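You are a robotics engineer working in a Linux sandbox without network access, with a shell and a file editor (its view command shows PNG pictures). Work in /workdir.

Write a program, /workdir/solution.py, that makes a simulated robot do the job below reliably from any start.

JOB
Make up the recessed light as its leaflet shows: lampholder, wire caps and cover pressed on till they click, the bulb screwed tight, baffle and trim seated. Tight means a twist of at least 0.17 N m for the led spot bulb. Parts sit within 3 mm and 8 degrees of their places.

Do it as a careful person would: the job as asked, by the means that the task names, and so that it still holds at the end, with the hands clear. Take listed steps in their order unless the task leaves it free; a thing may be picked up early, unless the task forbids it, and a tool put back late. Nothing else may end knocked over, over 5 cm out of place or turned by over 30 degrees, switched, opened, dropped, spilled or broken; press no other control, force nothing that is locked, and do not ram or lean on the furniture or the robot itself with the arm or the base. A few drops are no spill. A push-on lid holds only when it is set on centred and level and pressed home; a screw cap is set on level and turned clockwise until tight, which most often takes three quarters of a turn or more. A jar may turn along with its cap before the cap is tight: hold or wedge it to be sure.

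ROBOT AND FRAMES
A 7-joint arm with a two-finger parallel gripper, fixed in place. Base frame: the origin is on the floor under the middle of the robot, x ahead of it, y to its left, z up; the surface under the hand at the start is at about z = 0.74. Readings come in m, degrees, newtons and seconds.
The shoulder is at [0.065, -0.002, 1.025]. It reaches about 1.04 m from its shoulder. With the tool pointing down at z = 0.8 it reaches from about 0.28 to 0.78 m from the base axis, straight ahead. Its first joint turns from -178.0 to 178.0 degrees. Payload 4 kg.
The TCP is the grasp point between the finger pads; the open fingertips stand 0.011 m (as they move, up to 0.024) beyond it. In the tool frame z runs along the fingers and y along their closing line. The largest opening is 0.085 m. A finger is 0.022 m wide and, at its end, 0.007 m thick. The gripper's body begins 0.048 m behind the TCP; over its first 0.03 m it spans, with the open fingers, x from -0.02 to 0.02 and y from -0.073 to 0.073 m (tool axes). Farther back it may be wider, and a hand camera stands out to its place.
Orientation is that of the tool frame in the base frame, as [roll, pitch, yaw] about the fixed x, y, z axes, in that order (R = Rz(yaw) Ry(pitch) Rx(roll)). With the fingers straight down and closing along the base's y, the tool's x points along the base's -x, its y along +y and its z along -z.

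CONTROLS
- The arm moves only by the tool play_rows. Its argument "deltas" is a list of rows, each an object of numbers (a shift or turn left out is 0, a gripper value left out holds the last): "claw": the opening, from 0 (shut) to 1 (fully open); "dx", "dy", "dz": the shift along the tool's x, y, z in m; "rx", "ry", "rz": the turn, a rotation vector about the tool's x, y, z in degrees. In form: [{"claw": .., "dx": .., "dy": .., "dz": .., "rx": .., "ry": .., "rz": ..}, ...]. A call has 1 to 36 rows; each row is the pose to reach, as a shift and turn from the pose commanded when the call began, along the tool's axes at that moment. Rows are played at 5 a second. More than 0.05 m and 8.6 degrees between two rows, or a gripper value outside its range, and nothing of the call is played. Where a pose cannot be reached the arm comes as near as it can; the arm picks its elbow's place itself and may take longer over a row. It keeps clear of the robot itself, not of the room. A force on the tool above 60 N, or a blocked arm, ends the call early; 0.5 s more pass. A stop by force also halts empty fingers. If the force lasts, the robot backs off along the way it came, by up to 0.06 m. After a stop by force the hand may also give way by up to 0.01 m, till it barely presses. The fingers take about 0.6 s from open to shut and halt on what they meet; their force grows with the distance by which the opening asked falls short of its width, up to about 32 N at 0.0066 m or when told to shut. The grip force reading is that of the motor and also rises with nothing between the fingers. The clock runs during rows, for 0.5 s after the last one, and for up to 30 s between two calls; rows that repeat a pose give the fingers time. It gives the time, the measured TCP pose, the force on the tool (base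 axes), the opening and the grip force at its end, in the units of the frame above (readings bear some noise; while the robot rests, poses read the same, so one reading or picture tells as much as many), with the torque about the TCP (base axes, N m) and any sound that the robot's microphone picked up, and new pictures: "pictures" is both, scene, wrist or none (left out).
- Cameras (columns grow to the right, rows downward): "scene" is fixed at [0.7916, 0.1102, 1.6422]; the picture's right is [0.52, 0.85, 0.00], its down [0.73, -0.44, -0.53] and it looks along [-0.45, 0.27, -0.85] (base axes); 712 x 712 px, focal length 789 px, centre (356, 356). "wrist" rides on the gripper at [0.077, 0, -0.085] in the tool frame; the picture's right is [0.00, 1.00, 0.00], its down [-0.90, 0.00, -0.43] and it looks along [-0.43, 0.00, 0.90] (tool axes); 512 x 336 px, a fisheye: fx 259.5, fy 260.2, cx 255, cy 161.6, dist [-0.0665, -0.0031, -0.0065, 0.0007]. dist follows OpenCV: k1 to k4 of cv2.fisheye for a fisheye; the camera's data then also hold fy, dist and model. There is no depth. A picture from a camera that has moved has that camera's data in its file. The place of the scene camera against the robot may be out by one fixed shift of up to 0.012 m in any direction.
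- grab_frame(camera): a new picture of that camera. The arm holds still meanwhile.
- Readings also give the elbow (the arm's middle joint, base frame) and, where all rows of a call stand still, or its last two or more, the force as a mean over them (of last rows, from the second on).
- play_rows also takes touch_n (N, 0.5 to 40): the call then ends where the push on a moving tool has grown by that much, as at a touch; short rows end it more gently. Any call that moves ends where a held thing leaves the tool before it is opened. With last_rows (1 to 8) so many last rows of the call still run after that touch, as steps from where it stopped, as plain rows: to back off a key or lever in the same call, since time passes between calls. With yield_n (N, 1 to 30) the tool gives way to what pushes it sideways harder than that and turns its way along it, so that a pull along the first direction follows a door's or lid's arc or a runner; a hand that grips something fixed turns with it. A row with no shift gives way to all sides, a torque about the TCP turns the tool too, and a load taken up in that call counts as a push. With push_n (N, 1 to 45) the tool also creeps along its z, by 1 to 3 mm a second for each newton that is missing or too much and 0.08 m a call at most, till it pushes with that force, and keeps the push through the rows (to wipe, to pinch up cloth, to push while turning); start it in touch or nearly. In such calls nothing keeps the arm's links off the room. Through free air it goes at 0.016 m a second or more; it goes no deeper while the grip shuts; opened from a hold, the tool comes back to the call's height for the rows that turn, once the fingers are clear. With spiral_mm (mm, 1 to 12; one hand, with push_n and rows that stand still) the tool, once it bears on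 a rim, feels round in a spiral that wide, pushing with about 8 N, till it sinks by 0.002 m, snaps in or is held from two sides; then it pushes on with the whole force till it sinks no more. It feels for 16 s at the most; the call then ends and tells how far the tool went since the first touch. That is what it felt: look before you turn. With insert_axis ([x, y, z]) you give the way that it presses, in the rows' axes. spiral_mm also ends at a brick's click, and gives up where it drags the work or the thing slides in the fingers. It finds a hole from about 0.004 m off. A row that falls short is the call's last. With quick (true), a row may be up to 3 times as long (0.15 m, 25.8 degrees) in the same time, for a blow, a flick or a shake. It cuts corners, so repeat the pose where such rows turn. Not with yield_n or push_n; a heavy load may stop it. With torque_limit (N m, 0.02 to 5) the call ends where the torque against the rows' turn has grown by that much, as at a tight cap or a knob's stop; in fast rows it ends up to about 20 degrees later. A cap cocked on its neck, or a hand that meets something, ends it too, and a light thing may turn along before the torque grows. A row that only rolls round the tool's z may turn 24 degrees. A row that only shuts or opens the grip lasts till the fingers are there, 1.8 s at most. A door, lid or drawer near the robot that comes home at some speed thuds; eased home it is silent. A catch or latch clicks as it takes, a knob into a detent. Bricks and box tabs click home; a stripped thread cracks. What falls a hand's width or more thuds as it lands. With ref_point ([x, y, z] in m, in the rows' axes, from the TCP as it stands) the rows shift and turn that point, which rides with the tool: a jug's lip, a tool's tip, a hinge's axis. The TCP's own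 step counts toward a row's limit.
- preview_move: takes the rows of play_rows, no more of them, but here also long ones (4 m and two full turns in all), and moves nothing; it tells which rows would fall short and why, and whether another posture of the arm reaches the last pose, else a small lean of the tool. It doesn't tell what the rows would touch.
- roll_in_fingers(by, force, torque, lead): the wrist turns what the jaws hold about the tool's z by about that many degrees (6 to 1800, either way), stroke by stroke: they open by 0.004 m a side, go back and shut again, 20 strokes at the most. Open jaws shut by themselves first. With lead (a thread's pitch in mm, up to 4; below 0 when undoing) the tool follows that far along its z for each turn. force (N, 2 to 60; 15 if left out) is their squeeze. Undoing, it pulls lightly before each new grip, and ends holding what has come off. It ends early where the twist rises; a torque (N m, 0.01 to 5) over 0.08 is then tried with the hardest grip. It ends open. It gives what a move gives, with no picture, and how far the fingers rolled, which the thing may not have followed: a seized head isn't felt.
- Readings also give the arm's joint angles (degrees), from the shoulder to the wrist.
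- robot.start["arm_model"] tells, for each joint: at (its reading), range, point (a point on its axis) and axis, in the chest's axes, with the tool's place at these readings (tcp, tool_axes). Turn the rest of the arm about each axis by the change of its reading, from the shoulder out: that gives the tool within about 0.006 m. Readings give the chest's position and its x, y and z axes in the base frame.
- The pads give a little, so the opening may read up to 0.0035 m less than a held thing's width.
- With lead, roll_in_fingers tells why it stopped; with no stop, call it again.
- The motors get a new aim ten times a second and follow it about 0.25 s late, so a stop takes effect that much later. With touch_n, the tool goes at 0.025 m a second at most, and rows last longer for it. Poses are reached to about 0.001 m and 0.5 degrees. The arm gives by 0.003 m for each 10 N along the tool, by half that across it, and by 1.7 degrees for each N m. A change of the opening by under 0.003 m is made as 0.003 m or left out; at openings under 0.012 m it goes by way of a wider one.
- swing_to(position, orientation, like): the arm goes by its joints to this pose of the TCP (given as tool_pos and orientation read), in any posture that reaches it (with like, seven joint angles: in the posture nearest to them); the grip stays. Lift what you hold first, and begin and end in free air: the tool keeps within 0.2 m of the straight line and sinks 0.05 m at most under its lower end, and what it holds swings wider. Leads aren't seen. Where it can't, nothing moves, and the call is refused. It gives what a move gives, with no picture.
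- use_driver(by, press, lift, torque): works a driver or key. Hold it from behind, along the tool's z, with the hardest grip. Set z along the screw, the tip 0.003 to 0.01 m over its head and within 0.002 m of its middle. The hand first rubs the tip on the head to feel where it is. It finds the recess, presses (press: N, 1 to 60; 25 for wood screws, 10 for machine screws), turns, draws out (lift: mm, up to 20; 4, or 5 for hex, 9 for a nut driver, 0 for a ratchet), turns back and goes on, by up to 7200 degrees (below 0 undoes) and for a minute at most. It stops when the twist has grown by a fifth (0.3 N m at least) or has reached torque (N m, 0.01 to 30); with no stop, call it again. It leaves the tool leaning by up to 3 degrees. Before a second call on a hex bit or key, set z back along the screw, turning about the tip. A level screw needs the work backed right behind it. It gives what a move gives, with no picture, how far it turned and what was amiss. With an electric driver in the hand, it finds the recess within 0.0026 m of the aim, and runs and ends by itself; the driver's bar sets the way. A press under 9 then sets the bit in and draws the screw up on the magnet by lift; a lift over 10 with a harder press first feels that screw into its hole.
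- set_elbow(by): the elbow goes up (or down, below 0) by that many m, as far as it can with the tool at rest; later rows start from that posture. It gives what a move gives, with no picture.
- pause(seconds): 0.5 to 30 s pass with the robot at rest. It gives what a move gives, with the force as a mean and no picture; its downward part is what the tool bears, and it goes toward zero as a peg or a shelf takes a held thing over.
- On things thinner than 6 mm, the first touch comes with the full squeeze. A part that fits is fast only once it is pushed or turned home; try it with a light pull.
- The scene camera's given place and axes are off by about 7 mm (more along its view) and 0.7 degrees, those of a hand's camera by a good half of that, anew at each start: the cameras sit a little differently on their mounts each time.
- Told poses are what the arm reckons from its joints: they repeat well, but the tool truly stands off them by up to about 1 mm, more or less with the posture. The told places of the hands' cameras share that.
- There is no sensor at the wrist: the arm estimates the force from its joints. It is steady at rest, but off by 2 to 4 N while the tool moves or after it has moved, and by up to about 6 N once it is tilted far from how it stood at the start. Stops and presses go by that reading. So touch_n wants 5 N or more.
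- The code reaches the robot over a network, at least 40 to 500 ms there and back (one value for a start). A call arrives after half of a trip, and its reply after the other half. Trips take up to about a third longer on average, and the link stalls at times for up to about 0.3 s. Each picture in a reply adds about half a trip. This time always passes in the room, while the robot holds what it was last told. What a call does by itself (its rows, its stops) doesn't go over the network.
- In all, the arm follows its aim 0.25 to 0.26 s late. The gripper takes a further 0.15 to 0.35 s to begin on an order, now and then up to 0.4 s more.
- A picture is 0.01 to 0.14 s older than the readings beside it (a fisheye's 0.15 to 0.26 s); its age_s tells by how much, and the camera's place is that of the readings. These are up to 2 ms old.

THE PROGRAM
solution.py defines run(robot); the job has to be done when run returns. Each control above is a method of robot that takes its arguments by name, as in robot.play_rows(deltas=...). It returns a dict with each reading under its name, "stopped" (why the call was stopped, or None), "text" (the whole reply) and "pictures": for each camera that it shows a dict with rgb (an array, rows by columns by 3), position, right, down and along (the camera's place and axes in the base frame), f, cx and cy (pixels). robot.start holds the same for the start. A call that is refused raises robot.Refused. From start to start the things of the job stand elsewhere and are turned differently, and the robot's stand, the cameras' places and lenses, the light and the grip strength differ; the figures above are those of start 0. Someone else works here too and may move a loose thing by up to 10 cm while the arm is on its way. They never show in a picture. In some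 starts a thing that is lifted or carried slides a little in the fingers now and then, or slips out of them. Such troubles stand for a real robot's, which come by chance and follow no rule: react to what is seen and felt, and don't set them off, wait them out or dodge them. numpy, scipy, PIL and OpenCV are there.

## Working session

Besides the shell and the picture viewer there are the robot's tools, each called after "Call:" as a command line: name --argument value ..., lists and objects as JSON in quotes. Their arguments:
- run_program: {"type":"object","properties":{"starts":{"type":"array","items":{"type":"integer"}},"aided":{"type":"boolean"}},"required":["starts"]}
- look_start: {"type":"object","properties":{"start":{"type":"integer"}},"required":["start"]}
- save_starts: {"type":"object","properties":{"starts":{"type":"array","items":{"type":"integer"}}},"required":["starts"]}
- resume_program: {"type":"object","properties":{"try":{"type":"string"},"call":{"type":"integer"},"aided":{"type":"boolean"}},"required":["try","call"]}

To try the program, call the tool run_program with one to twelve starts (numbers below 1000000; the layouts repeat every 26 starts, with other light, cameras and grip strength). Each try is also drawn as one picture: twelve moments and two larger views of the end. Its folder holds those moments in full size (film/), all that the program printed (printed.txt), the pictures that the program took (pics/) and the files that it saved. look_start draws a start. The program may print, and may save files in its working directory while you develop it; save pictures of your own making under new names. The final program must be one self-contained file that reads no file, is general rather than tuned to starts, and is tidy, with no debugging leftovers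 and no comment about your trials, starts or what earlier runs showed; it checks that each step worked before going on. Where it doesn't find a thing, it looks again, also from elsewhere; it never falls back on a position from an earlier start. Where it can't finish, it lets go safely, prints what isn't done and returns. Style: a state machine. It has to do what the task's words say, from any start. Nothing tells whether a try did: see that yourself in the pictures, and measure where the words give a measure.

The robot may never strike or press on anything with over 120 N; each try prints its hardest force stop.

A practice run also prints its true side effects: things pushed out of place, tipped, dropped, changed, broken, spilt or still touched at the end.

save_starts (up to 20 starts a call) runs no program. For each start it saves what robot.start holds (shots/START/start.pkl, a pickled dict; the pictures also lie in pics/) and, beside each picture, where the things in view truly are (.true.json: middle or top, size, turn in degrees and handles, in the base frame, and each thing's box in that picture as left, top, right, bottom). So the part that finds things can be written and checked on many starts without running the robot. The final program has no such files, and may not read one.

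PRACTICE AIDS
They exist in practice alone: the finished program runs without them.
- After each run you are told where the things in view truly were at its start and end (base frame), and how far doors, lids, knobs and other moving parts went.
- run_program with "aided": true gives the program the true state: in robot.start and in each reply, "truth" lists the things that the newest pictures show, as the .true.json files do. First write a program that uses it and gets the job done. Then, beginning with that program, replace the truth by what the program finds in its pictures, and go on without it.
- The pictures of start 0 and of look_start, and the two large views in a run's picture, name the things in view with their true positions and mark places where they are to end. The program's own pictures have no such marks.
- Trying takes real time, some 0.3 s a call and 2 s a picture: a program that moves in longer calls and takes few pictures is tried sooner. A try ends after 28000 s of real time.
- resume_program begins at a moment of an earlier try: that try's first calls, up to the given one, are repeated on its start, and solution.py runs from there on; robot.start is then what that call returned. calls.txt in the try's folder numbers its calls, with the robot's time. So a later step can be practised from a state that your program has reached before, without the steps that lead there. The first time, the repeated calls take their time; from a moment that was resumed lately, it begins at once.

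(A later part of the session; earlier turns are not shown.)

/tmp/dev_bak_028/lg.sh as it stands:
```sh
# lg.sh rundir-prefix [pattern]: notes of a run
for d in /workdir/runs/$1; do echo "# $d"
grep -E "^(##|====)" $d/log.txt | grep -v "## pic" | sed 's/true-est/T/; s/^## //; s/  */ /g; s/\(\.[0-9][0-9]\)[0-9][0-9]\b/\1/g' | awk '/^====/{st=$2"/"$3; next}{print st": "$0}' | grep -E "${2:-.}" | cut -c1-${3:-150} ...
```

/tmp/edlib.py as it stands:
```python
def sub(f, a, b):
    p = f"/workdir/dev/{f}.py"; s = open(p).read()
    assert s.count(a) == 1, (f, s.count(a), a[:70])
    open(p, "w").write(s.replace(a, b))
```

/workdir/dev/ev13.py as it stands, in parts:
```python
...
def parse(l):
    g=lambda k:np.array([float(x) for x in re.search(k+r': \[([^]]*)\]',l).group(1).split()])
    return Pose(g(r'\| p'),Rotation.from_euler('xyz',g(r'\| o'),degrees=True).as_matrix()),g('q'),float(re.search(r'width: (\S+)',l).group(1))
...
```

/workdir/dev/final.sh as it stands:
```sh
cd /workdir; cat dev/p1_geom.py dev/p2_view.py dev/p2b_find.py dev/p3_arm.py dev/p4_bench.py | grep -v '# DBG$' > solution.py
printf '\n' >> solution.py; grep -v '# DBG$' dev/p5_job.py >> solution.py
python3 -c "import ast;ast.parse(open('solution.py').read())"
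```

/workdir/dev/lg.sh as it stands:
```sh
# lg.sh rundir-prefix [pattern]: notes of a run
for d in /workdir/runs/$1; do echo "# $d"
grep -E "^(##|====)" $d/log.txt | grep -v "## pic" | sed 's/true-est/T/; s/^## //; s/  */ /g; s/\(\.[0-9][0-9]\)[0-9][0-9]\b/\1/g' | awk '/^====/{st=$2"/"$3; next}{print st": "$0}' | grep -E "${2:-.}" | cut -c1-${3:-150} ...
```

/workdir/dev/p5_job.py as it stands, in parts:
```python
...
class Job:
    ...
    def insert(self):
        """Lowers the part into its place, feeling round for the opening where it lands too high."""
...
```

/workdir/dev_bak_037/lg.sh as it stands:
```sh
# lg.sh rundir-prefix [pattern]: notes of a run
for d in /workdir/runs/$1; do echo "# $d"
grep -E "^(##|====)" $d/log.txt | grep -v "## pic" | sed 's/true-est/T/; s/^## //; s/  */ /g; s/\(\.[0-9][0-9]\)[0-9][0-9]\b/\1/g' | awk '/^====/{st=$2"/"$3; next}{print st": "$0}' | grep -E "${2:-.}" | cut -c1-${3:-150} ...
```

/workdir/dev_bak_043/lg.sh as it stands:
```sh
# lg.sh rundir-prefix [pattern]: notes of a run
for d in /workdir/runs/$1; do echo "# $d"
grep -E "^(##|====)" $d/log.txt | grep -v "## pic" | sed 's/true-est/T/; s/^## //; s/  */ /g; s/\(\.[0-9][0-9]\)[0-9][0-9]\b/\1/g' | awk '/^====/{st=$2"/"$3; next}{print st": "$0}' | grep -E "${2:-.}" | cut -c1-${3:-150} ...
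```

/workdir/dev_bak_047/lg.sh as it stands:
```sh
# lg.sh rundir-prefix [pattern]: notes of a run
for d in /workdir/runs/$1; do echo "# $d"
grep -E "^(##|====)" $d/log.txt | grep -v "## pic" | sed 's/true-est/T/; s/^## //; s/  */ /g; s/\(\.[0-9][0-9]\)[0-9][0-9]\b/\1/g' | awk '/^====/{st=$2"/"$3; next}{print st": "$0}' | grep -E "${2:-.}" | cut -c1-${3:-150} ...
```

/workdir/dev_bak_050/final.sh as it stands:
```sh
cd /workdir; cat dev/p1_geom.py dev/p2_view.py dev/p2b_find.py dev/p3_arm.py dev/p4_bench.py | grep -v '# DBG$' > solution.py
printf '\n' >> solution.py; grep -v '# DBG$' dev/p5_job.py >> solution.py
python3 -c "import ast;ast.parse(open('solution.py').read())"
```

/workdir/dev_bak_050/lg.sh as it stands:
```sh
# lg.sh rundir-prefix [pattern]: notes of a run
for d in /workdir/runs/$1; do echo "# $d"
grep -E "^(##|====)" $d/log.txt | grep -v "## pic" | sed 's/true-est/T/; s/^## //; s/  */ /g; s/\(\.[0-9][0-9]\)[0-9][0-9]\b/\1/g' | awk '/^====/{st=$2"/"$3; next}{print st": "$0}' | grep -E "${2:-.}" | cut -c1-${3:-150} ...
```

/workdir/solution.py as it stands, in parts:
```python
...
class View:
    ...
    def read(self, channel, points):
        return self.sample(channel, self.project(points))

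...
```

Call:
run_program --starts '[195,185]'

```text
start 195: the program ran to its end; ended at 1010 s after 435 calls; force stops 0; side effects: none; picture: runs/051_start195/film.png
truly, at the start (base frame, m): light baffle middle [0.072, 0.656, 0.758], turned -165.0 degrees; light trim ring middle [0.235, 0.804, 0.749], turned -162.0 degrees; porcelain lampholder middle [0.213, 0.589, 0.759], turned 153.0 degrees; led spot bulb middle [0.237, 0.469, 0.76], turned 14.0 degrees; push-on wire cap middle [0.43, 0.252, 0.747], turned -159.0 degrees; push-on wire cap middle [0.521, 0.471, 0.747], turned 29.0 degrees; push-on wire cap middle [0.331, 0.483, 0.747], turned 19.0 degrees; splice cover middle [0.458, 0.379, 0.745], turned -76.0 degrees
truly, at the end (base frame, m): light baffle middle [0.34, 0.607, 0.826], turned -166.0 degrees; light trim ring middle [0.34, 0.607, 0.846], turned -163.0 degrees; porcelain lampholder middle [0.339, 0.608, 0.781], turned 121.0 degrees; led spot bulb middle [0.339, 0.608, 0.812], turned -33.0 degrees; splice cover middle [0.423, 0.525, 0.799], turned -45.0 degrees; recessed light leaflet middle [0.646, 0.75, 0.873], turned -47.0 degrees
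cap/locate t586: not where it was 1.0000 [0.4673 0.4603 0.7495] no truth
cap/examine t605: examined 0.9792 [0.265  0.0575 0.0092] no truth
cap/locate t664: not where it was 0.9583 [0.533  0.4617 0.7495] no truth
cap/examine t673: examined 1.0000 [ 0.3175 -0.1907  0.0051] no truth
baffle/insert t869: spiral 3.0407
The light is made up.

start 185: the program ran to its end; ended at 860 s after 391 calls; force stops 0; side effects: none; picture: runs/051_start185/film.png
truly, at the start (base frame, m): light baffle middle [0.208, 0.541, 0.758], turned 178.0 degrees; light trim ring middle [0.314, 0.719, 0.749], turned -52.0 degrees; porcelain lampholder middle [0.522, 0.336, 0.759], turned -89.0 degrees; led spot bulb middle [0.438, 0.268, 0.76], turned 32.0 degrees; push-on wire cap middle [0.671, 0.336, 0.747], turned 25.0 degrees; push-on wire cap middle [0.379, 0.351, 0.747], turned 154.0 degrees; push-on wire cap middle [0.492, 0.219, 0.747], turned -88.0 degrees; splice cover middle [0.755, 0.435, 0.745], turned -76.0 degrees
truly, at the end (base frame, m): light baffle middle [0.411, 0.537, 0.826], turned 148.0 degrees; light trim ring middle [0.412, 0.537, 0.846], turned -38.0 degrees; porcelain lampholder middle [0.41, 0.537, 0.781], turned -74.0 degrees; led spot bulb middle [0.41, 0.537, 0.812], turned -87.0 degrees; splice cover middle [0.494, 0.454, 0.799], turned -45.0 degrees; recessed light leaflet middle [0.586, 0.793, 0.873], turned -41.0 degrees
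The light is made up.
```

```bash
cd /workdir && sh dev/lg.sh "051_start195" "^(bulb|cap/(locate|examine|pick|carry: (slid|!!)))" 170 | head -70
```

```text
# /workdir/runs/051_start195
bulb/measure: located [0.26 0.47 0.75] 0.89 no truth
bulb/measure: measured 0.93 0.93 sense no truth
bulb/plan: move True 20.50 14.93 tool [0.21 0.46 0.77] [ 0.34 0.08 -0.93] w 0.05 0.00 0.00 to [0.33 0.60 0.789 ] [0. 0. 1.]
bulb/pick: pre q 1.00 [-0.237 -0.08 0. ] no truth
bulb/pick: grip q 0.73 moved [ 0. -0.08 0.09] 0.00 no truth
bulb/carry: way 22 0.10
bulb/carry: grip q 0.66 moved [-0. -0.08 1.41] 0.00 no truth
bulb/carry: swung q 0.85 0.00 3.83
bulb/carry: swung q 0.88 0.00 4.33
bulb/insert: landed 4.56
bulb/insert: pushed 4.49
bulb/screw: proud -0.50 0
cap/pick: pre q 1.00 [-0.53 -0.37 0. ] no truth
cap/pick: grip q 0.33 moved [ 0. -0.01 -3.79] 0.00 no truth
cap/pick: pre q 1.00 [0.05 0.41 0. ] no truth
cap/pick: grip q 0.83 moved [ 0. 0.19 -0.40] 0.00 no truth
cap/pick: pre q 1.00 [1.19 0.03 0. ] no truth
cap/pick: grip q 0.62 moved [0. 0.05 2.441 ] 0.00 no truth
cap/pick: pre q 1.00 [-1.17 0.27 0. ] no truth
cap/pick: grip q 0.91 moved [ 0. -0.153 -1.13] 0.00 no truth
cap/pick: pre q 1.00 [-0.22 -0.02 0. ] no truth
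cap/pick: grip q 0.83 moved [ 0. -0.09 -1.04] 0.00 no truth
cap/pick: pre q 1.00 [ 0.95 -0.57 0. ] no truth
cap/pick: grip q 0.75 moved [-0. 0.08 3.86] 0.00 no truth
cap/locate: !! not where it was 1.00 [0.46 0.46 0.74] no truth
cap/examine: !! examined 0.97 [0.265 0.05 0.00] no truth
cap/pick: pre q 1.00 [-0.73 -0.18 0. ] no truth
cap/pick: grip q 0.83 moved [ 0. -0.07 -0.87 ] 0.00 no truth
cap/locate: !! not where it was 0.95 [0.533 0.46 0.74] no truth
cap/examine: !! examined 1.00 [ 0.31 -0.19 0.00] no truth
cap/pick: pre q 1.00 [-0.887 -0.25 0. ] no truth
cap/pick: grip q 1.00 moved [0. 0.33 0.235 ] 0.00 no truth
cap/pick: pre q 1.00 [-0.537 0.134 0. ] no truth
cap/pick: grip q 0.91 moved [ 0. -0.01 -0.58] 0.00 no truth
```

```bash
cd /workdir && awk '/^==== cap/{p=1} /^==== cover/{p=0} p' runs/051_start195/log.txt | grep -n "" | sed -n '/t: 5[4-9][0-9]/,/t: 68[0-9]/p' | cut -c1-210 | sed 's/ | torque[^|]*//; s/ | q: [^|]*//' | head -150
```

```text
217:t: 540.8 | p: [0.4609 0.4685 0.9296] | o: [-180.0 29.9 -39.8] | force: [0.9 -0.8 1.4]| width: 0.0851
218:t: 542.7 | p: [0.4596 0.4681 0.8245] | o: [179.8 29.9 -40.3] | force: [1.1 -0.1 1.7]| width: 0.0851
219:## pic v049_cap_measure.pkl
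220:## measured 1.0000 1.0000 sense [-0.108, -0.167, -0.275] no truth
221:==== cap plan
222:## move False 129.2841 0.0000 tool [0.4804 0.4514 0.7663] [-0.5375  0.4595 -0.7071] w 0.0140 0.0080 0.0050 to [0.4673 0.4603 0.74  ] [0. 0. 1.]
223:==== cap pick
224:t: 550.9 | p: [0.4808 0.4517 0.811] | o: [179.5 -45.2 139.7] | force: [1.1 -2.3 2.6]| width: 0.0851
225:## pic v050_cap_pick.pkl
226:## pre q 1.0000 [ 0.9525 -0.5722  0.    ] no truth
227:t: 553.0 | p: [0.4809 0.4516 0.8112] | o: [179.6 -45.2 139.6] | force: [0.9 -2.4 2.5]| width: 0.0296
228:t: 555.8 | p: [0.4808 0.4506 0.7662] | o: [-179.9 -44.8 139.3] | force: [0.5 -1.1 3.8]| width: 0.0296
229:t: 557.4 | p: [0.4807 0.4509 0.7664] | o: [-179.9 -44.8 139.8] | force: [0.3 -0.8 3.4]| width: 0.0136
230:## pic v051_cap_pick.pkl
231:## grip q 0.7500 moved [-0.      0.0824  3.8688] 0.0000 no truth
232:==== cap draw_out
233:==== cap carry
234:## way 29 0.0138
235:t: 564.7 | p: [0.4766 0.4437 0.7789] | o: [-179.9 45.1 -60.2] | force: [1.6 -1.8 1.2]| width: 0.0136
236:## pic v052_cap_carry.pkl
237:## grip q 0.7500 moved [ 0.     -0.0066  0.1017] 0.0000 no truth
238:==== cap set_down
239:t: 566.2 | p: [0.4765 0.4437 0.7787] | o: [-179.9 45.1 -60.2] | force: [1.5 -1.9 1.4]| width: 0.0136
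240:t: 569.4 | p: [0.4779 0.4437 0.766] | o: [-179.6 45.3 -59.5] | force: [0.8 -1.2 3.6]| width: 0.0136| stopped in row 12: TOUCH
241:t: 571.2 | p: [0.4779 0.4438 0.7661] | o: [-179.7 45.2 -59.5] | force: [0.0 -2.3 3.6]| width: 0.0136| stopped in row 4: TOUCH
242:## landed -0.2890
243:t: 572.5 | p: [0.4779 0.4438 0.766] | o: [-179.7 45.1 -59.5] | force: [0.0 -2.4 3.0]| width: 0.024
244:t: 574.4 | p: [0.4777 0.4433 0.8113] | o: [-179.7 45.1 -59.5] | force: [0.6 -0.2 -0.8]| width: 0.024
245:==== cap locate
246:t: 576.2 | p: [0.4777 0.4433 0.811] | o: [-179.7 45.2 -59.5] | force: [0.5 -0.2 -0.7]| width: 0.0851
247:t: 578.3 | p: [0.4775 0.4437 0.9308] | o: [-179.7 45.1 -59.5] | force: [-0.3 -1.3 0.5]| width: 0.0851
248:t: 583.5 | p: [0.4372 0.4095 0.9277] | o: [-179.9 -12.0 59.9] | force: [0.3 -2.0 0.7]| width: 0.0851
249:t: 585.6 | p: [0.4385 0.4089 0.8007] | o: [-179.9 -12.0 59.9] | force: [-0.6 -0.3 3.2]| width: 0.0851
250:## pic v053_cap_locate.pkl
251:## !! not where it was 1.0000 [0.4673 0.4603 0.7495] no truth
252:==== cap examine
253:t: 587.1 | p: [0.4386 0.409 0.8007] | o: [-179.9 -12.0 59.9] | force: [-0.6 -0.2 3.1]| width: 0.0851
254:t: 588.7 | p: [0.4374 0.4083 0.8728] | o: [-179.9 -12.0 59.9] | force: [0.9 0.1 -0.1]| width: 0.0851
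255:## pic v054_cap_examine.pkl
256:t: 593.5 | p: [0.463 0.4681 0.8889] | o: [179.9 14.8 -59.7] | force: [0.3 -1.0 0.7]| width: 0.0851
257:## pic v055_cap_examine.pkl
258:t: 604.0 | p: [0.4751 0.4577 0.889] | o: [-180.0 14.8 159.8] | force: [-0.2 -1.0 0.5]| width: 0.0851
259:t: 605.1 | p: [0.4751 0.4568 0.8896] | o: [179.8 15.3 160.2] | force: [-1.5 -1.0 1.2]| width: 0.0851
260:## pic v056_cap_examine.pkl
261:## !! examined 0.9792 [0.265  0.0575 0.0092] no truth
262:==== cap measure
263:## located [0.568  0.4619 0.7397] 0.9792 no truth
264:t: 614.5 | p: [0.5803 0.3935 0.7849] | o: [-179.6 -25.0 99.6] | force: [-0.1 -0.1 1.5]| width: 0.0851
265:## pic v057_cap_measure.pkl
266:## measured 0.9688 0.9583 sense [0.08, 0.08] no truth
267:==== cap plan
268:## move True 47.9791 0.3903 tool [0.5672 0.4624 0.7665] [ 0.0071 -0.0227 -0.9997] w 0.0140 0.0080 0.0020 to [0.4466 0.5485 0.7805] [0. 0. 1.]
269:==== cap pick
270:t: 620.1 | p: [0.5667 0.4634 0.8112] | o: [179.1 -1.2 -34.6] | force: [-0.1 -1.8 1.7]| width: 0.0851
271:## pic v058_cap_pick.pkl
272:## pre q 1.0000 [-0.7311 -0.1881  0.    ] no truth
273:t: 622.3 | p: [0.5668 0.4632 0.8114] | o: [179.1 -1.2 -34.5] | force: [-0.7 -2.0 1.4]| width: 0.0304
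274:t: 625.0 | p: [0.5675 0.4626 0.7666] | o: [179.1 -1.2 -34.5] | force: [-0.6 0.0 2.5]| width: 0.0304
275:t: 626.3 | p: [0.5676 0.4625 0.7667] | o: [179.1 -1.2 -34.5] | force: [-0.6 0.0 2.6]| width: 0.0136
276:## pic v059_cap_pick.pkl
277:## grip q 0.8333 moved [ 0.     -0.0791 -0.87  ] 0.0000 no truth
278:==== cap draw_out
279:==== cap carry
280:## way 12 0.0740
281:t: 630.5 | p: [0.4457 0.5493 0.8299] | o: [-179.9 -0.3 44.9] | force: [0.2 -0.3 1.9]| width: 0.0136
282:## pic v060_cap_carry.pkl
283:## grip q 0.8333 moved [-0.      0.123   0.4735] 0.0000 no truth
284:==== cap insert
285:t: 632.4 | p: [0.447 0.5472 0.819] | o: [179.8 0.1 45.1] | force: [-0.4 -1.5 2.4]| width: 0.0136
286:t: 635.4 | p: [0.4467 0.5485 0.808] | o: [179.8 0.2 45.2] | force: [-1.5 -1.9 2.3]| width: 0.0136| stopped in row 11: TOUCH
287:t: 637.1 | p: [0.4467 0.5483 0.808] | o: [-179.8 -0.1 45.2] | force: [-1.2 -0.5 0.4]| width: 0.0136| stopped in row 4: TOUCH
288:## landed 0.4919
289:t: 639.0 | p: [0.4467 0.5483 0.806] | o: [-179.8 -0.2 45.1] | force: [-3.4 -5.9 14.7]| width: 0.0136| heard: snap
290:## pushed -1.5084
291:t: 641.5 | p: [0.4468 0.5485 0.8059] | o: [-179.7 -0.2 45.0] | force: [-0.9 -0.3 2.6]| width: 0.0176
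292:t: 643.4 | p: [0.4471 0.5488 0.8423] | o: [-179.7 -0.2 45.0] | force: [-1.4 -0.9 -1.0]| width: 0.0176
293:t: 644.5 | p: [0.447 0.5484 0.8506] | o: [-179.7 -0.2 45.0] | force: [-0.6 -0.1 1.1]| width: 0.0176
294:==== cap press
295:t: 645.7 | p: [0.4466 0.5487 0.8686] | o: [179.9 0.1 45.0] | force: [0.0 0.0 0.3]| width: 0.0176
296:t: 647.1 | p: [0.4464 0.5487 0.8687] | o: [179.9 0.1 45.0] | force: [0.1 -0.1 0.2]| width: 0.0
297:t: 649.7 | p: [0.4468 0.5483 0.831] | o: [179.9 0.1 45.0] | force: [-0.5 -0.9 2.7]| width: 0.0
298:t: 652.7 | p: [0.446 0.5479 0.8233] | o: [179.9 0.1 45.0] | force: [0.0 -0.6 4.2]| width: 0.0| stopped in row 11: TOUCH
299:t: 654.3 | p: [0.446 0.548 0.8232] | o: [179.9 0.0 45.0] | force: [-0.8 -1.5 8.1]| width: 0.0
300:## proud -0.3000 1
301:t: 656.2 | p: [0.446 0.5483 0.8654] | o: [179.9 0.1 45.0] | force: [-0.8 0.9 0.4]| width: 0.0
302:==== cap advance
303:==== cap locate
304:t: 657.9 | p: [0.4461 0.5482 0.8654] | o: [179.9 0.1 45.0] | force: [-0.8 0.7 0.4]| width: 0.0851
305:t: 659.2 | p: [0.4459 0.5483 0.886] | o: [179.9 0.1 45.0] | force: [-0.3 -0.6 1.4]| width: 0.0851
306:t: 661.9 | p: [0.503 0.4104 0.8882] | o: [179.9 -12.3 59.9] | force: [0.8 0.6 1.8]| width: 0.0851
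307:t: 663.7 | p: [0.5039 0.4104 0.7994] | o: [-179.9 -11.7 60.1] | force: [0.4 0.1 1.0]| width: 0.0851
308:## pic v061_cap_locate.pkl
309:## !! not where it was 0.9583 [0.533  0.4617 0.7495] no truth
310:==== cap examine
311:t: 665.1 | p: [0.5038 0.4107 0.8004] | o: [-179.9 -11.7 60.2] | force: [-0.2 -0.1 0.6]| width: 0.0851
312:t: 666.8 | p: [0.5036 0.4103 0.8728] | o: [-179.9 -12.0 59.6] | force: [-0.6 -0.9 -0.3]| width: 0.0851
313:## pic v062_cap_examine.pkl
314:t: 669.6 | p: [0.5498 0.365 0.8334] | o: [179.8 -40.1 100.6] | force: [-0.3 -0.6 2.1]| width: 0.0851
315:## pic v063_cap_examine.pkl
316:t: 673.2 | p: [0.5419 0.4594 0.889] | o: [-179.8 14.9 159.9] | force: [-3.0 -1.4 1.8]| width: 0.0851
317:## pic v064_cap_examine.pkl
318:## !! examined 1.0000 [ 0.3175 -0.1907  0.0051] no truth
319:==== cap measure
320:## located [0.421  0.2459 0.7451] 1.0000 no truth
321:t: 681.9 | p: [0.4205 0.2448 0.8225] | o: [179.7 29.9 19.8] | force: [1.0 0.3 0.4]| width: 0.0851
```

```bash
cd /workdir && sh dev/final.sh && wc -l solution.py && grep -nE "DBG|NOTE|TELL|LOG\(|TRACE|SAVE|DROP|TRUE\(|open\(|pickle|truth" solution.py; awk 'length>120{print FILENAME": "FNR": "length}' solution.py; cat > /tmp/lint.py <<'E'
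import ast,builtins,re,collections,symtable
src=open('/workdir/solution.py').read(); tree=ast.parse(src)
top=set()
for n in tree.body:
    if isinstance(n,(ast.FunctionDef,ast.ClassDef)): top.add(n.name)
    elif isinstance(n,(ast.Import,ast.ImportFrom)): top|={(a.asname or a.name) for a in n.names}
    elif isinstance(n,ast.Assign):
        for t in n.targets: top|={x.id for x in ast.walk(t) if isinstance(x,ast.Name)}
loads=collections.Counter(x.id for x in ast.walk(tree) if isinstance(x,ast.Name) and isinstance(x.ctx,ast.Load))
print('unused top',[t for t in top if not loads[t]])
def walk(t):
    for s in t.get_symbols():
        if s.is_global() and s.is_referenced() and s.get_name() not in top and not hasattr(builtins,s.get_name()): print('undefined',t.get_name(),s.get_name())
        if t.get_type()=='function' or str(t.get_type()).endswith('FUNCTION'):
            if s.is_local() and not s.is_referenced() and s.get_name() not in('_','self','.0'):
                if not any(s.get_name() in [q.get_name() for q in c.get_symbols()] for c in allkids(t)): print('unused local',t.get_name(),s.get_name())
    for c in t.get_children(): walk(c)
def allkids(t):
    for c in t.get_children():
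        yield c; yield from allkids(c)
walk(symtable.symtable(src,'s','exec'))
attrs=collections.Counter(x.attr for x in ast.walk(tree) if isinstance(x,ast.Attribute) and isinstance(x.ctx,ast.Load))
strs={x.value for x in ast.walk(tree) if isinstance(x,ast.Constant) and isinstance(x.value,str)}
for c in tree.body:
    if isinstance(c,ast.ClassDef):
        for f in c.body:
            if isinstance(f,ast.FunctionDef) and not attrs[f.name] and f.name not in strs and not f.name.startswith('__'): print('unused method',c.name,f.name)
print('unused attrs',{x.attr for x in ast.walk(tree) if isinstance(x,ast.Attribute) and isinstance(x.ctx,ast.Store) and not attrs[x.attr]})
L=src.split('\n')
for i,l in enumerate(L):
    if re.match(r'(def |class |@|# -----)',l) and not L[i-1].startswith(('@','#')) and not (L[i-1]=='' and L[i-2]=='' and L[i-3]!='') and not L[i-2].startswith('# -----'): print('blank',i+1,l[:50])
    if l.rstrip()!=l: print('trailing',i+1)
E
python3 /tmp/lint.py; grep -nE "#" solution.py | grep -v -- "-----" | cut -c1-160; python3 -c "import importlib.util as u; s=u.spec_from_file_location('s','/workdir/solution.py'); m=u.module_from_spec(s); s.loader.exec_module(m); print('ok')"
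```

```text
2118 solution.py
unused top ['run']
undefined top x
undefined top z
undefined top s
undefined top depth
undefined top y
undefined top side
unused local postures a
unused local postures b
unused local postures c
unused local outline other
unused local genexpr s
unused local match_edges keep
unused local misses pose
unused local best_fit quick
unused local find_housing centre
unused local find_stand p
unused local find_cover p
unused local find_leaflet zs
unused local hand_points spacing
unused local between twist
unused local link_room joints
unused local aloft rise
unused local aloft inward
unused local leave_mast drop
unused local pick_viewpoint distance
unused local pick_viewpoint along
unused local pick_viewpoint rays
unused local solids without
unused local loose shape
unused local forget thing
unused local hidden rays
unused local strain poses
unused local pinches rim
unused local placings final
unused local placings plays
unused local homes home
unused local rests spot
unused local ways_aside held
unused local ways_aside places
unused local tracks radius
unused local tracks length
unused local tracks aside
unused local pressing point
unused local survey middle
unused local survey radius
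unused local survey side
unused local calibrate side
unused local calibrate off
unused attrs {'leaflet'}
blank 1569 # ------------------------------------------------
293:# The outline of the convex hull of `points`. `inside` is +1 where the channel is higher inside it, 0 if either.
294:# An edge with `facing` is flat and shows from that side of the shape (+1: its top) only.
295:# Where it runs into the outline of the points `joins`, it is left out.
439:# The housing's frame: on the table under the can's middle, x toward the splice box.
470:# The leaflet's frame: on the table under the middle of its front edge, y toward its back.
890:# The robot's own mast, and the space that the camera head on it may take up.
1250:# How the fingers take a part: the tool's pose in the part's frame, and the opening that they shut to.
1251:# A hold that isn't `final` serves only to move the part to a better place on the table.
1252:# `span` is how wide the part lies between the fingers before they shut.
1302:# `grip` is the part's pose in the tool frame; `play` is how far each finger opens off it.
1571:# A step of the leaflet: the part's place in the housing's frame, how far over it the part is lined up,
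1572:# and the state that makes it fast there.
1610:    # ---- helpers
1760:    # ---- finding the way about
1885:    # ---- moving a part
1999:    # ---- making a part fast
2060:    # ---- trouble and the end
ok
```

```bash
cd /workdir && python3 - <<'E'
import sys; sys.path.insert(0,'/tmp')
from edlib import sub
sub('p4_bench',"        self.housing, self.leaflet = housing, leaflet\n","        self.housing = housing\n")
E
grep -n "\.leaflet" dev/p*.py dev/dbg.py
cat > dev/final.sh <<'E'
cd /workdir; cat dev/p1_geom.py dev/p2_view.py dev/p2b_find.py dev/p3_arm.py dev/p4_bench.py dev/p5_job.py | grep -v '# DBG$' > solution.py
python3 -c "import ast;ast.parse(open('solution.py').read())"
E
sh dev/final.sh; python3 /tmp/lint.py | grep -E "blank|trailing|attrs|method|top \["; python3 - <<'E'
import ast
tree=ast.parse(open('/workdir/solution.py').read())
for f in ast.walk(tree):
    if isinstance(f,ast.FunctionDef):
        st={x.id for x in ast.walk(f) if isinstance(x,ast.Name) and isinstance(x.ctx,ast.Store)}|{a.arg for a in f.args.args}
        ld={x.id for x in ast.walk(f) if isinstance(x,ast.Name) and isinstance(x.ctx,ast.Load)}
        u=st-ld-{'_','self'}
        if u: print(f.name,u)
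E
sed -n '/^class Job/,/def update_solids/p' solution.py; sed -n '/def see_grip/,/def land/p' solution.py; md5sum solution.py
```

```text
unused top ['run']
unused attrs set()
class Job:
    """The state machine. Each state is a method that gives the name of the next one."""

    def __init__(self, robot):
        self.robot, self.arm = robot, Arm(robot)
        self.steps, self.done = list(STEPS), []
        self.bench = self.planner = self.views = None
        self.thing = self.move = self.grip = self.seen = self.taken_at = None
        self.faults = self.picks = self.misses = self.refusals = self.clicks = 0
        self.trouble, self.spots = "", []

    def run(self):
        """Goes from state to state. A fault, a refused call or a fit without a solution leads to `recover`."""
        state = "survey"
        while state:
            try:
                state = getattr(self, state)()
            except (Fault, self.robot.Refused, ValueError) as fault:
                self.trouble = str(fault)
                self.faults += 1
                if self.faults > MOST_FAULTS + 3:
                    return self.report()
                state = "recover" if self.faults <= MOST_FAULTS else "give_up"

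    # ---- helpers

    @property
    def shape(self):
        return self.steps[0].shape

    @property
    def home(self):
        return self.bench.housing @ self.steps[0].home

    def update_solids(self):
    def see_grip(self, anyhow=False):
        """The part's pose in the tool frame as the picture shows it: slid down, or, with `anyhow`, swung round."""
        arm, shape = self.arm, HELD_BULB if self.shape is BULB else self.shape
        across = arm.pose.R[:, 1]
        down = unit(across[2] * across - UP)
        pads = Pose(arm.pose([0, 0, fingertip(arm.width) - 0.006]),
                    np.column_stack([np.cross(across, down), across, down]))
        options = dict(views=[arm.look()], frame=pads, reaches=(10, 6, 3, 2), slack=0.001)
        last = arm.pose @ self.seen
        found = fit(shape, last, spread=(0, 0.0004, 0.006, 0, 6 * (self.shape is HOLDER), 0), **options)
        for angles in ([0], range(-84, 85, 14)) if anyhow else ():
            if found.quality < 0.7:
                guesses = [last.turned(turn(across * angle), pads.p).shifted(pads.R @ (x, 0, z))
                           for angle in angles for x in (-0.008, 0, 0.008) for z in (-0.004, 0.004, 0.012)]
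                other = best_fit(shape, guesses, spread=(0.004, 0.0007, 0.004, 2, 6, 2), **options)
                distance, angle = other.pose.apart(last)
                differs = angle > 12 or (distance > 0.006 and shape is not COVER)
                if differs and other.quality > found.quality + (0.1 if self.askew() else 0.3):
                    found = other
        return arm.pose.inverse() @ (found.pose if found.quality > 0.45 else last)

    def check_grip(self, anyhow=False):
        """Whether the part has moved in the fingers since it was last seen there; if so, the grip is corrected."""
        if not self.holding():
            raise Fault("the " + self.shape.name + " slipped out of the fingers")
        seen = self.see_grip(anyhow)
        distance, angle = seen.apart(self.seen)
        if distance < 0.0015 and angle < 2.5:
            return False
        self.grip, self.seen = seen @ self.seen.inverse() @ self.grip, seen
        self.update_solids()
        return True

    def tool_for(self, place):
        return place @ self.grip.inverse()

    def convey(self, goal, margin):
        """Takes the load to a goal: low in rows, low by the joints, or else over the top. Gives what stopped it."""
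        arm = self.arm
        way = self.planner.carry_way(goal, margin)
        if way:
            return arm.follow(way + [goal], 0.035)
        postures = self.planner.carry_swing(goal, margin)
        if len(postures):
            arm.go(Pose(at_height(arm.pose.p, arm.kin.poses(postures)[0].p[2]), arm.pose.R))
            for posture in postures[1:]:
                if not arm.swing_joints(posture):
                    break
        return arm.travel(goal)

    def land(self, place):
d9f118b35d6eb0b5af2eb213024be849  solution.py
```

Call:
run_program --starts '[1000,1001,1002,1003,1004,1005,1006,1007,1008,1009,1010,1011]'

```text
start 1000: the program ran to its end; ended at 1059 s after 500 calls; force stops 0; side effects: none; picture: runs/052_start1000/film.png
truly, at the start (base frame, m): light baffle middle [0.177, 0.56, 0.758], turned 68.0 degrees; light trim ring middle [0.309, 0.705, 0.749], turned 46.0 degrees; porcelain lampholder middle [0.526, 0.071, 0.759], turned -79.0 degrees; led spot bulb middle [0.371, 0.358, 0.76], turned 129.0 degrees; push-on wire cap middle [0.563, 0.444, 0.747], turned 109.0 degrees; push-on wire cap middle [0.396, 0.281, 0.747], turned 33.0 degrees; push-on wire cap middle [0.679, 0.18, 0.747], turned 78.0 degrees; splice cover middle [0.748, 0.39, 0.745], turned 9.0 degrees
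truly, at the end (base frame, m): light baffle middle [0.41, 0.467, 0.826], turned 24.0 degrees; light trim ring middle [0.41, 0.467, 0.846], turned -1.0 degrees; porcelain lampholder middle [0.41, 0.467, 0.781], turned -5.0 degrees; led spot bulb middle [0.41, 0.467, 0.812], turned -122.0 degrees; splice cover middle [0.494, 0.383, 0.799], turned -45.0 degrees; recessed light leaflet middle [0.61, 0.684, 0.873], turned -43.0 degrees
The light is made up.

start 1001: the program ran to its end; ended at 1363 s after 661 calls; force stops 0; side effects: none; picture: runs/052_start1001/film.png
truly, at the start (base frame, m): light baffle middle [0.072, 0.656, 0.758], turned -165.0 degrees; light trim ring middle [0.235, 0.804, 0.749], turned -162.0 degrees; porcelain lampholder middle [0.213, 0.589, 0.759], turned 153.0 degrees; led spot bulb middle [0.237, 0.469, 0.76], turned 14.0 degrees; push-on wire cap middle [0.43, 0.252, 0.747], turned -159.0 degrees; push-on wire cap middle [0.521, 0.471, 0.747], turned 29.0 degrees; push-on wire cap middle [0.331, 0.483, 0.747], turned 19.0 degrees; splice cover middle [0.458, 0.379, 0.745], turned -76.0 degrees
truly, at the end (base frame, m): light baffle middle [0.34, 0.607, 0.826], turned -166.0 degrees; light trim ring middle [0.34, 0.607, 0.846], turned -164.0 degrees; porcelain lampholder middle [0.339, 0.608, 0.781], turned 75.0 degrees; led spot bulb middle [0.339, 0.608, 0.812], turned -149.0 degrees; splice cover middle [0.423, 0.525, 0.799], turned -45.0 degrees; recessed light leaflet middle [0.646, 0.75, 0.873], turned -47.0 degrees
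The light is made up.

start 1002: the program ran to its end; ended at 946 s after 411 calls; force stops 0; side effects: none; picture: runs/052_start1002/film.png
truly, at the start (base frame, m): light baffle middle [0.071, 0.52, 0.758], turned -9.0 degrees; light trim ring middle [0.202, 0.666, 0.749], turned -131.0 degrees; porcelain lampholder middle [0.186, 0.446, 0.759], turned 57.0 degrees; led spot bulb middle [0.256, 0.332, 0.76], turned -112.0 degrees; push-on wire cap middle [0.601, 0.386, 0.747], turned -4.0 degrees; push-on wire cap middle [0.468, 0.473, 0.747], turned -168.0 degrees; push-on wire cap middle [0.449, 0.124, 0.747], turned -5.0 degrees; splice cover middle [0.452, 0.33, 0.745], turned -100.0 degrees
truly, at the end (base frame, m): light baffle middle [0.305, 0.502, 0.826], turned -53.0 degrees; light trim ring middle [0.305, 0.503, 0.846], turned -116.0 degrees; porcelain lampholder middle [0.304, 0.502, 0.781], turned 57.0 degrees; led spot bulb middle [0.304, 0.502, 0.812], turned -106.0 degrees; splice cover middle [0.387, 0.419, 0.799], turned -45.0 degrees; recessed light leaflet middle [0.543, 0.655, 0.873], turned -40.0 degrees
The light is made up.

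start 1003: the program ran to its end; ended at 1053 s after 472 calls; force stops 0; side effects: none; picture: runs/052_start1003/film.png
truly, at the start (base frame, m): light baffle middle [0.422, 0.153, 0.758], turned 59.0 degrees; light trim ring middle [0.625, 0.143, 0.749], turned -14.0 degrees; porcelain lampholder middle [0.467, -0.288, 0.759], turned -174.0 degrees; led spot bulb middle [0.43, -0.114, 0.76], turned -101.0 degrees; push-on wire cap middle [0.67, -0.054, 0.747], turned 42.0 degrees; push-on wire cap middle [0.445, -0.48, 0.747], turned -103.0 degrees; push-on wire cap middle [0.587, -0.428, 0.747], turned -137.0 degrees; splice cover middle [0.57, -0.329, 0.745], turned 169.0 degrees
truly, at the end (base frame, m): light baffle middle [0.57, -0.111, 0.826], turned -1.0 degrees; light trim ring middle [0.571, -0.111, 0.846], turned -58.0 degrees; porcelain lampholder middle [0.57, -0.11, 0.781], turned -129.0 degrees; led spot bulb middle [0.57, -0.11, 0.812], turned -149.0 degrees; splice cover middle [0.57, -0.228, 0.799], turned 90.0 degrees; recessed light leaflet middle [0.867, -0.04, 0.873], turned -91.0 degrees
The light is made up.

start 1004: the program ran to its end; ended at 816 s after 396 calls; force stops 0; side effects: none; picture: runs/052_start1004/film.png
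truly, at the start (base frame, m): light baffle middle [0.251, 0.439, 0.758], turned -95.0 degrees; light trim ring middle [0.348, 0.613, 0.749], turned -44.0 degrees; porcelain lampholder middle [0.341, 0.264, 0.759], turned -75.0 degrees; led spot bulb middle [0.495, 0.231, 0.76], turned -162.0 degrees; push-on wire cap middle [0.563, 0.074, 0.747], turned 53.0 degrees; push-on wire cap middle [0.485, 0.103, 0.747], turned 22.0 degrees; push-on wire cap middle [0.637, 0.434, 0.747], turned -157.0 degrees; splice cover middle [0.757, 0.241, 0.745], turned 159.0 degrees
truly, at the end (base frame, m): light baffle middle [0.446, 0.43, 0.826], turned -124.0 degrees; light trim ring middle [0.446, 0.43, 0.846], turned -42.0 degrees; porcelain lampholder middle [0.446, 0.431, 0.781], turned -106.0 degrees; led spot bulb middle [0.446, 0.431, 0.812], turned -77.0 degrees; splice cover middle [0.529, 0.348, 0.799], turned 135.0 degrees; recessed light leaflet middle [0.715, 0.579, 0.873], turned -47.0 degrees
The light is made up.

start 1005: the program ran to its end; ended at 877 s after 415 calls; force stops 0; side effects: none; picture: runs/052_start1005/film.png
truly, at the start (base frame, m): light baffle middle [0.14, 0.523, 0.758], turned -68.0 degrees; light trim ring middle [0.266, 0.661, 0.749], turned 142.0 degrees; porcelain lampholder middle [0.544, 0.464, 0.759], turned 39.0 degrees; led spot bulb middle [0.26, 0.35, 0.76], turned -126.0 degrees; push-on wire cap middle [0.343, 0.277, 0.747], turned -153.0 degrees; push-on wire cap middle [0.591, 0.357, 0.747], turned -109.0 degrees; push-on wire cap middle [0.366, 0.245, 0.747], turned -149.0 degrees; splice cover middle [0.614, 0.258, 0.745], turned -127.0 degrees
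truly, at the end (base frame, m): light baffle middle [0.375, 0.431, 0.826], turned -113.0 degrees; light trim ring middle [0.374, 0.432, 0.846], turned 96.0 degrees; porcelain lampholder middle [0.375, 0.431, 0.781], turned 37.0 degrees; led spot bulb middle [0.375, 0.431, 0.812], turned 162.0 degrees; splice cover middle [0.458, 0.348, 0.799], turned 135.0 degrees; recessed light leaflet middle [0.623, 0.605, 0.873], turned -42.0 degrees
The light is made up.

start 1006: the program ran to its end; ended at 954 s after 403 calls; force stops 0; side effects: none; picture: runs/052_start1006/film.png
truly, at the start (base frame, m): light baffle middle [0.154, 0.557, 0.758], turned -46.0 degrees; light trim ring middle [0.27, 0.773, 0.749], turned 41.0 degrees; porcelain lampholder middle [0.589, 0.356, 0.759], turned 177.0 degrees; led spot bulb middle [0.507, 0.123, 0.76], turned -15.0 degrees; push-on wire cap middle [0.32, 0.369, 0.747], turned 49.0 degrees; push-on wire cap middle [0.69, 0.316, 0.747], turned 98.0 degrees; push-on wire cap middle [0.582, 0.211, 0.747], turned -127.0 degrees; splice cover middle [0.501, 0.285, 0.745], turned -30.0 degrees
truly, at the end (base frame, m): light baffle middle [0.374, 0.501, 0.826], turned -76.0 degrees; light trim ring middle [0.374, 0.502, 0.846], turned -20.0 degrees; porcelain lampholder middle [0.375, 0.502, 0.781], turned -140.0 degrees; led spot bulb middle [0.375, 0.502, 0.812], turned -59.0 degrees; splice cover middle [0.458, 0.419, 0.799], turned -45.0 degrees; recessed light leaflet middle [0.573, 0.637, 0.873], turned -44.0 degrees
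The light is made up.

start 1007: the program ran to its end; ended at 893 s after 369 calls; force stops 0; side effects: none; picture: runs/052_start1007/film.png
truly, at the start (base frame, m): light baffle middle [0.304, 0.305, 0.758], turned -56.0 degrees; light trim ring middle [0.388, 0.469, 0.749], turned -50.0 degrees; porcelain lampholder middle [0.536, 0.415, 0.759], turned 124.0 degrees; led spot bulb middle [0.692, 0.28, 0.76], turned 32.0 degrees; push-on wire cap middle [0.78, 0.165, 0.747], turned 18.0 degrees; push-on wire cap middle [0.577, 0.088, 0.747], turned 7.0 degrees; push-on wire cap middle [0.546, 0.046, 0.747], turned -11.0 degrees; splice cover middle [0.466, 0.134, 0.745], turned -109.0 degrees
truly, at the end (base frame, m): light baffle middle [0.482, 0.325, 0.826], turned -88.0 degrees; light trim ring middle [0.482, 0.325, 0.846], turned -50.0 degrees; porcelain lampholder middle [0.481, 0.325, 0.781], turned 108.0 degrees; led spot bulb middle [0.481, 0.325, 0.812], turned 26.0 degrees; splice cover middle [0.564, 0.242, 0.799], turned -45.0 degrees; recessed light leaflet middle [0.731, 0.483, 0.873], turned -37.0 degrees
The light is made up.

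start 1008: the program ran to its end; ended at 1000 s after 393 calls; force stops 0; side effects: none; picture: runs/052_start1008/film.png
truly, at the start (base frame, m): light baffle middle [0.005, 0.617, 0.758], turned -53.0 degrees; light trim ring middle [0.154, 0.73, 0.749], turned 125.0 degrees; porcelain lampholder middle [0.448, 0.43, 0.759], turned -119.0 degrees; led spot bulb middle [0.488, 0.283, 0.76], turned -14.0 degrees; push-on wire cap middle [0.465, 0.197, 0.747], turned -179.0 degrees; push-on wire cap middle [0.138, 0.481, 0.747], turned -1.0 degrees; push-on wire cap middle [0.163, 0.444, 0.747], turned 174.0 degrees; splice cover middle [0.311, 0.328, 0.745], turned -91.0 degrees
truly, at the end (base frame, m): light baffle middle [0.269, 0.538, 0.826], turned -53.0 degrees; light trim ring middle [0.27, 0.539, 0.846], turned 139.0 degrees; porcelain lampholder middle [0.269, 0.537, 0.781], turned -105.0 degrees; led spot bulb middle [0.269, 0.537, 0.812], turned -10.0 degrees; splice cover middle [0.352, 0.454, 0.799], turned -45.0 degrees; recessed light leaflet middle [0.501, 0.715, 0.873], turned -48.0 degrees
The light is made up.

start 1009: the program ran to its end; ended at 927 s after 376 calls; force stops 0; side effects: none; picture: runs/052_start1009/film.png
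truly, at the start (base frame, m): light baffle middle [0.063, 0.689, 0.758], turned 133.0 degrees; light trim ring middle [0.244, 0.795, 0.749], turned -51.0 degrees; porcelain lampholder middle [0.442, 0.407, 0.759], turned -99.0 degrees; led spot bulb middle [0.557, 0.374, 0.76], turned -41.0 degrees; push-on wire cap middle [0.537, 0.488, 0.747], turned 0.0 degrees; push-on wire cap middle [0.377, 0.368, 0.747], turned -18.0 degrees; push-on wire cap middle [0.532, 0.315, 0.747], turned -27.0 degrees; splice cover middle [0.665, 0.507, 0.745], turned 84.0 degrees
truly, at the end (base frame, m): light baffle middle [0.34, 0.608, 0.826], turned 133.0 degrees; light trim ring middle [0.34, 0.608, 0.846], turned -54.0 degrees; porcelain lampholder middle [0.34, 0.608, 0.781], turned -100.0 degrees; led spot bulb middle [0.34, 0.608, 0.812], turned -35.0 degrees; splice cover middle [0.423, 0.525, 0.799], turned 135.0 degrees; recessed light leaflet middle [0.479, 0.86, 0.873], turned -41.0 degrees
The light is made up.

start 1010: the program ran to its end; ended at 861 s after 383 calls; force stops 0; side effects: none; picture: runs/052_start1010/film.png
truly, at the start (base frame, m): light baffle middle [0.228, 0.447, 0.758], turned 148.0 degrees; light trim ring middle [0.338, 0.633, 0.749], turned 22.0 degrees; porcelain lampholder middle [0.506, 0.259, 0.759], turned 145.0 degrees; led spot bulb middle [0.434, 0.2, 0.76], turned 7.0 degrees; push-on wire cap middle [0.588, 0.323, 0.747], turned -106.0 degrees; push-on wire cap middle [0.617, 0.23, 0.747], turned 130.0 degrees; push-on wire cap middle [0.63, 0.155, 0.747], turned 59.0 degrees; splice cover middle [0.681, 0.379, 0.745], turned -117.0 degrees
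truly, at the end (base frame, m): light baffle middle [0.41, 0.467, 0.826], turned 128.0 degrees; light trim ring middle [0.411, 0.468, 0.846], turned 36.0 degrees; porcelain lampholder middle [0.41, 0.467, 0.781], turned -170.0 degrees; led spot bulb middle [0.41, 0.467, 0.812], turned -38.0 degrees; splice cover middle [0.494, 0.383, 0.799], turned -45.0 degrees; recessed light leaflet middle [0.701, 0.621, 0.873], turned -44.0 degrees
The light is made up.

start 1011: the program ran to its end; ended at 1070 s after 419 calls; force stops 0; side effects: none; picture: runs/052_start1011/film.png
truly, at the start (base frame, m): light baffle middle [0.394, 0.471, 0.758], turned 178.0 degrees; light trim ring middle [0.557, 0.435, 0.749], turned 87.0 degrees; porcelain lampholder middle [0.618, 0.121, 0.759], turned 24.0 degrees; led spot bulb middle [0.59, -0.12, 0.76], turned -160.0 degrees; push-on wire cap middle [0.616, 0.184, 0.747], turned -145.0 degrees; push-on wire cap middle [0.45, -0.075, 0.747], turned 102.0 degrees; push-on wire cap middle [0.402, 0.028, 0.747], turned 107.0 degrees; splice cover middle [0.573, -0.022, 0.745], turned -84.0 degrees; recessed light leaflet middle [0.773, 0.18, 0.873], turned -93.0 degrees
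truly, at the end (base frame, m): light baffle middle [0.521, 0.24, 0.826], turned 178.0 degrees; light trim ring middle [0.521, 0.239, 0.846], turned 103.0 degrees; porcelain lampholder middle [0.52, 0.24, 0.781], turned -21.0 degrees; led spot bulb middle [0.52, 0.24, 0.812], turned -59.0 degrees; splice cover middle [0.52, 0.122, 0.799], turned -90.0 degrees; recessed light leaflet middle [0.773, 0.18, 0.873], turned -93.0 degrees
The light is made up.
```

```bash
cd /workdir && md5sum solution.py runs/052_start1000/solution.py && ls runs/052_start1001 runs/052_start1001/pics | head -20 && head -c 1500 runs/052_start1001/calls.txt && grep -n "roll_in" runs/052_start1001/calls.txt | cut -c1-400
```

```text
d9f118b35d6eb0b5af2eb213024be849  solution.py
d9f118b35d6eb0b5af2eb213024be849  runs/052_start1000/solution.py
runs/052_start1001:
calls.txt
film
film.png
pics
printed.txt
solution.py

runs/052_start1001/pics:
000_scene.json
000_scene.png
000_wrist.json
000_wrist.png
003_wrist.json
003_wrist.png
005_wrist.json
005_wrist.png
007_wrist.json
007_wrist.png
010_wrist.json
1 7.2 s swing_to
2 7.3 s grab_frame
3 9.4 s swing_to
4 9.5 s grab_frame
5 12.1 s swing_to
6 12.2 s grab_frame
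7 17.1 s play_rows
8 17.1 s grab_frame
9 19.4 s play_rows
10 19.5 s grab_frame
11 22.7 s play_rows
12 22.8 s grab_frame
13 26.2 s play_rows
14 26.4 s grab_frame
15 33.2 s play_rows
16 36.2 s swing_to
17 37.5 s play_rows
18 37.5 s grab_frame
19 39.3 s play_rows
20 40.8 s swing_to
21 42.2 s play_rows
22 42.3 s grab_frame
23 44.5 s play_rows
24 47.0 s swing_to
25 48.5 s play_rows
26 48.6 s grab_frame
27 50.0 s play_rows
28 52.6 s play_rows
29 53.8 s play_rows
30 55.0 s play_rows
31 56.7 s play_rows
32 58.3 s play_rows
33 59.5 s play_rows
34 61.6 s play_rows
35 61.7 s grab_frame
36 63.0 s play_rows
37 64.7 s play_rows
38 64.7 s grab_frame
39 67.8 s play_rows
40 67.9 s grab_frame
41 70.5 s play_rows
42 70.6 s grab_frame
43 72.0 s play_rows
44 74.6 s play_rows
45 76.4 s play_rows
46 76.5 s grab_frame
47 78.9 s play_rows
48 80.3 s play_rows
49 81.9 s play_rows
50 83.5 s play_rows
51 83.6 s grab_frame
52 94.1 s swing_to
53 95.1 s play_rows
54 95.1 s grab_frame
55 106.9 s swing_to
56 107.9 s play_rows
57 108.0 s grab_frame
58 116.1 s play_rows
59 116.2 s grab_frame
60 118.3 s play_rows
61 118.4 s grab_frame
62 125.6 s play_rows
63 125.7 s grab_frame
64 126.9 s play_rows
65 129.4 s play_rows
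66 131.3 s play_rows
67 131.3 s grab_frame
68 133.9 s play_rows
69 133.9 s grab_frame
70 135.1 s play_rows
71 138.2 s play_rows
72 139.4 s play_rows
73 141.0 s play_rows
74 142.8 s play_row156:156 371.8 s roll_in_fingers
157:157 396.4 s roll_in_fingers
158:158 409.2 s roll_in_fingers
```

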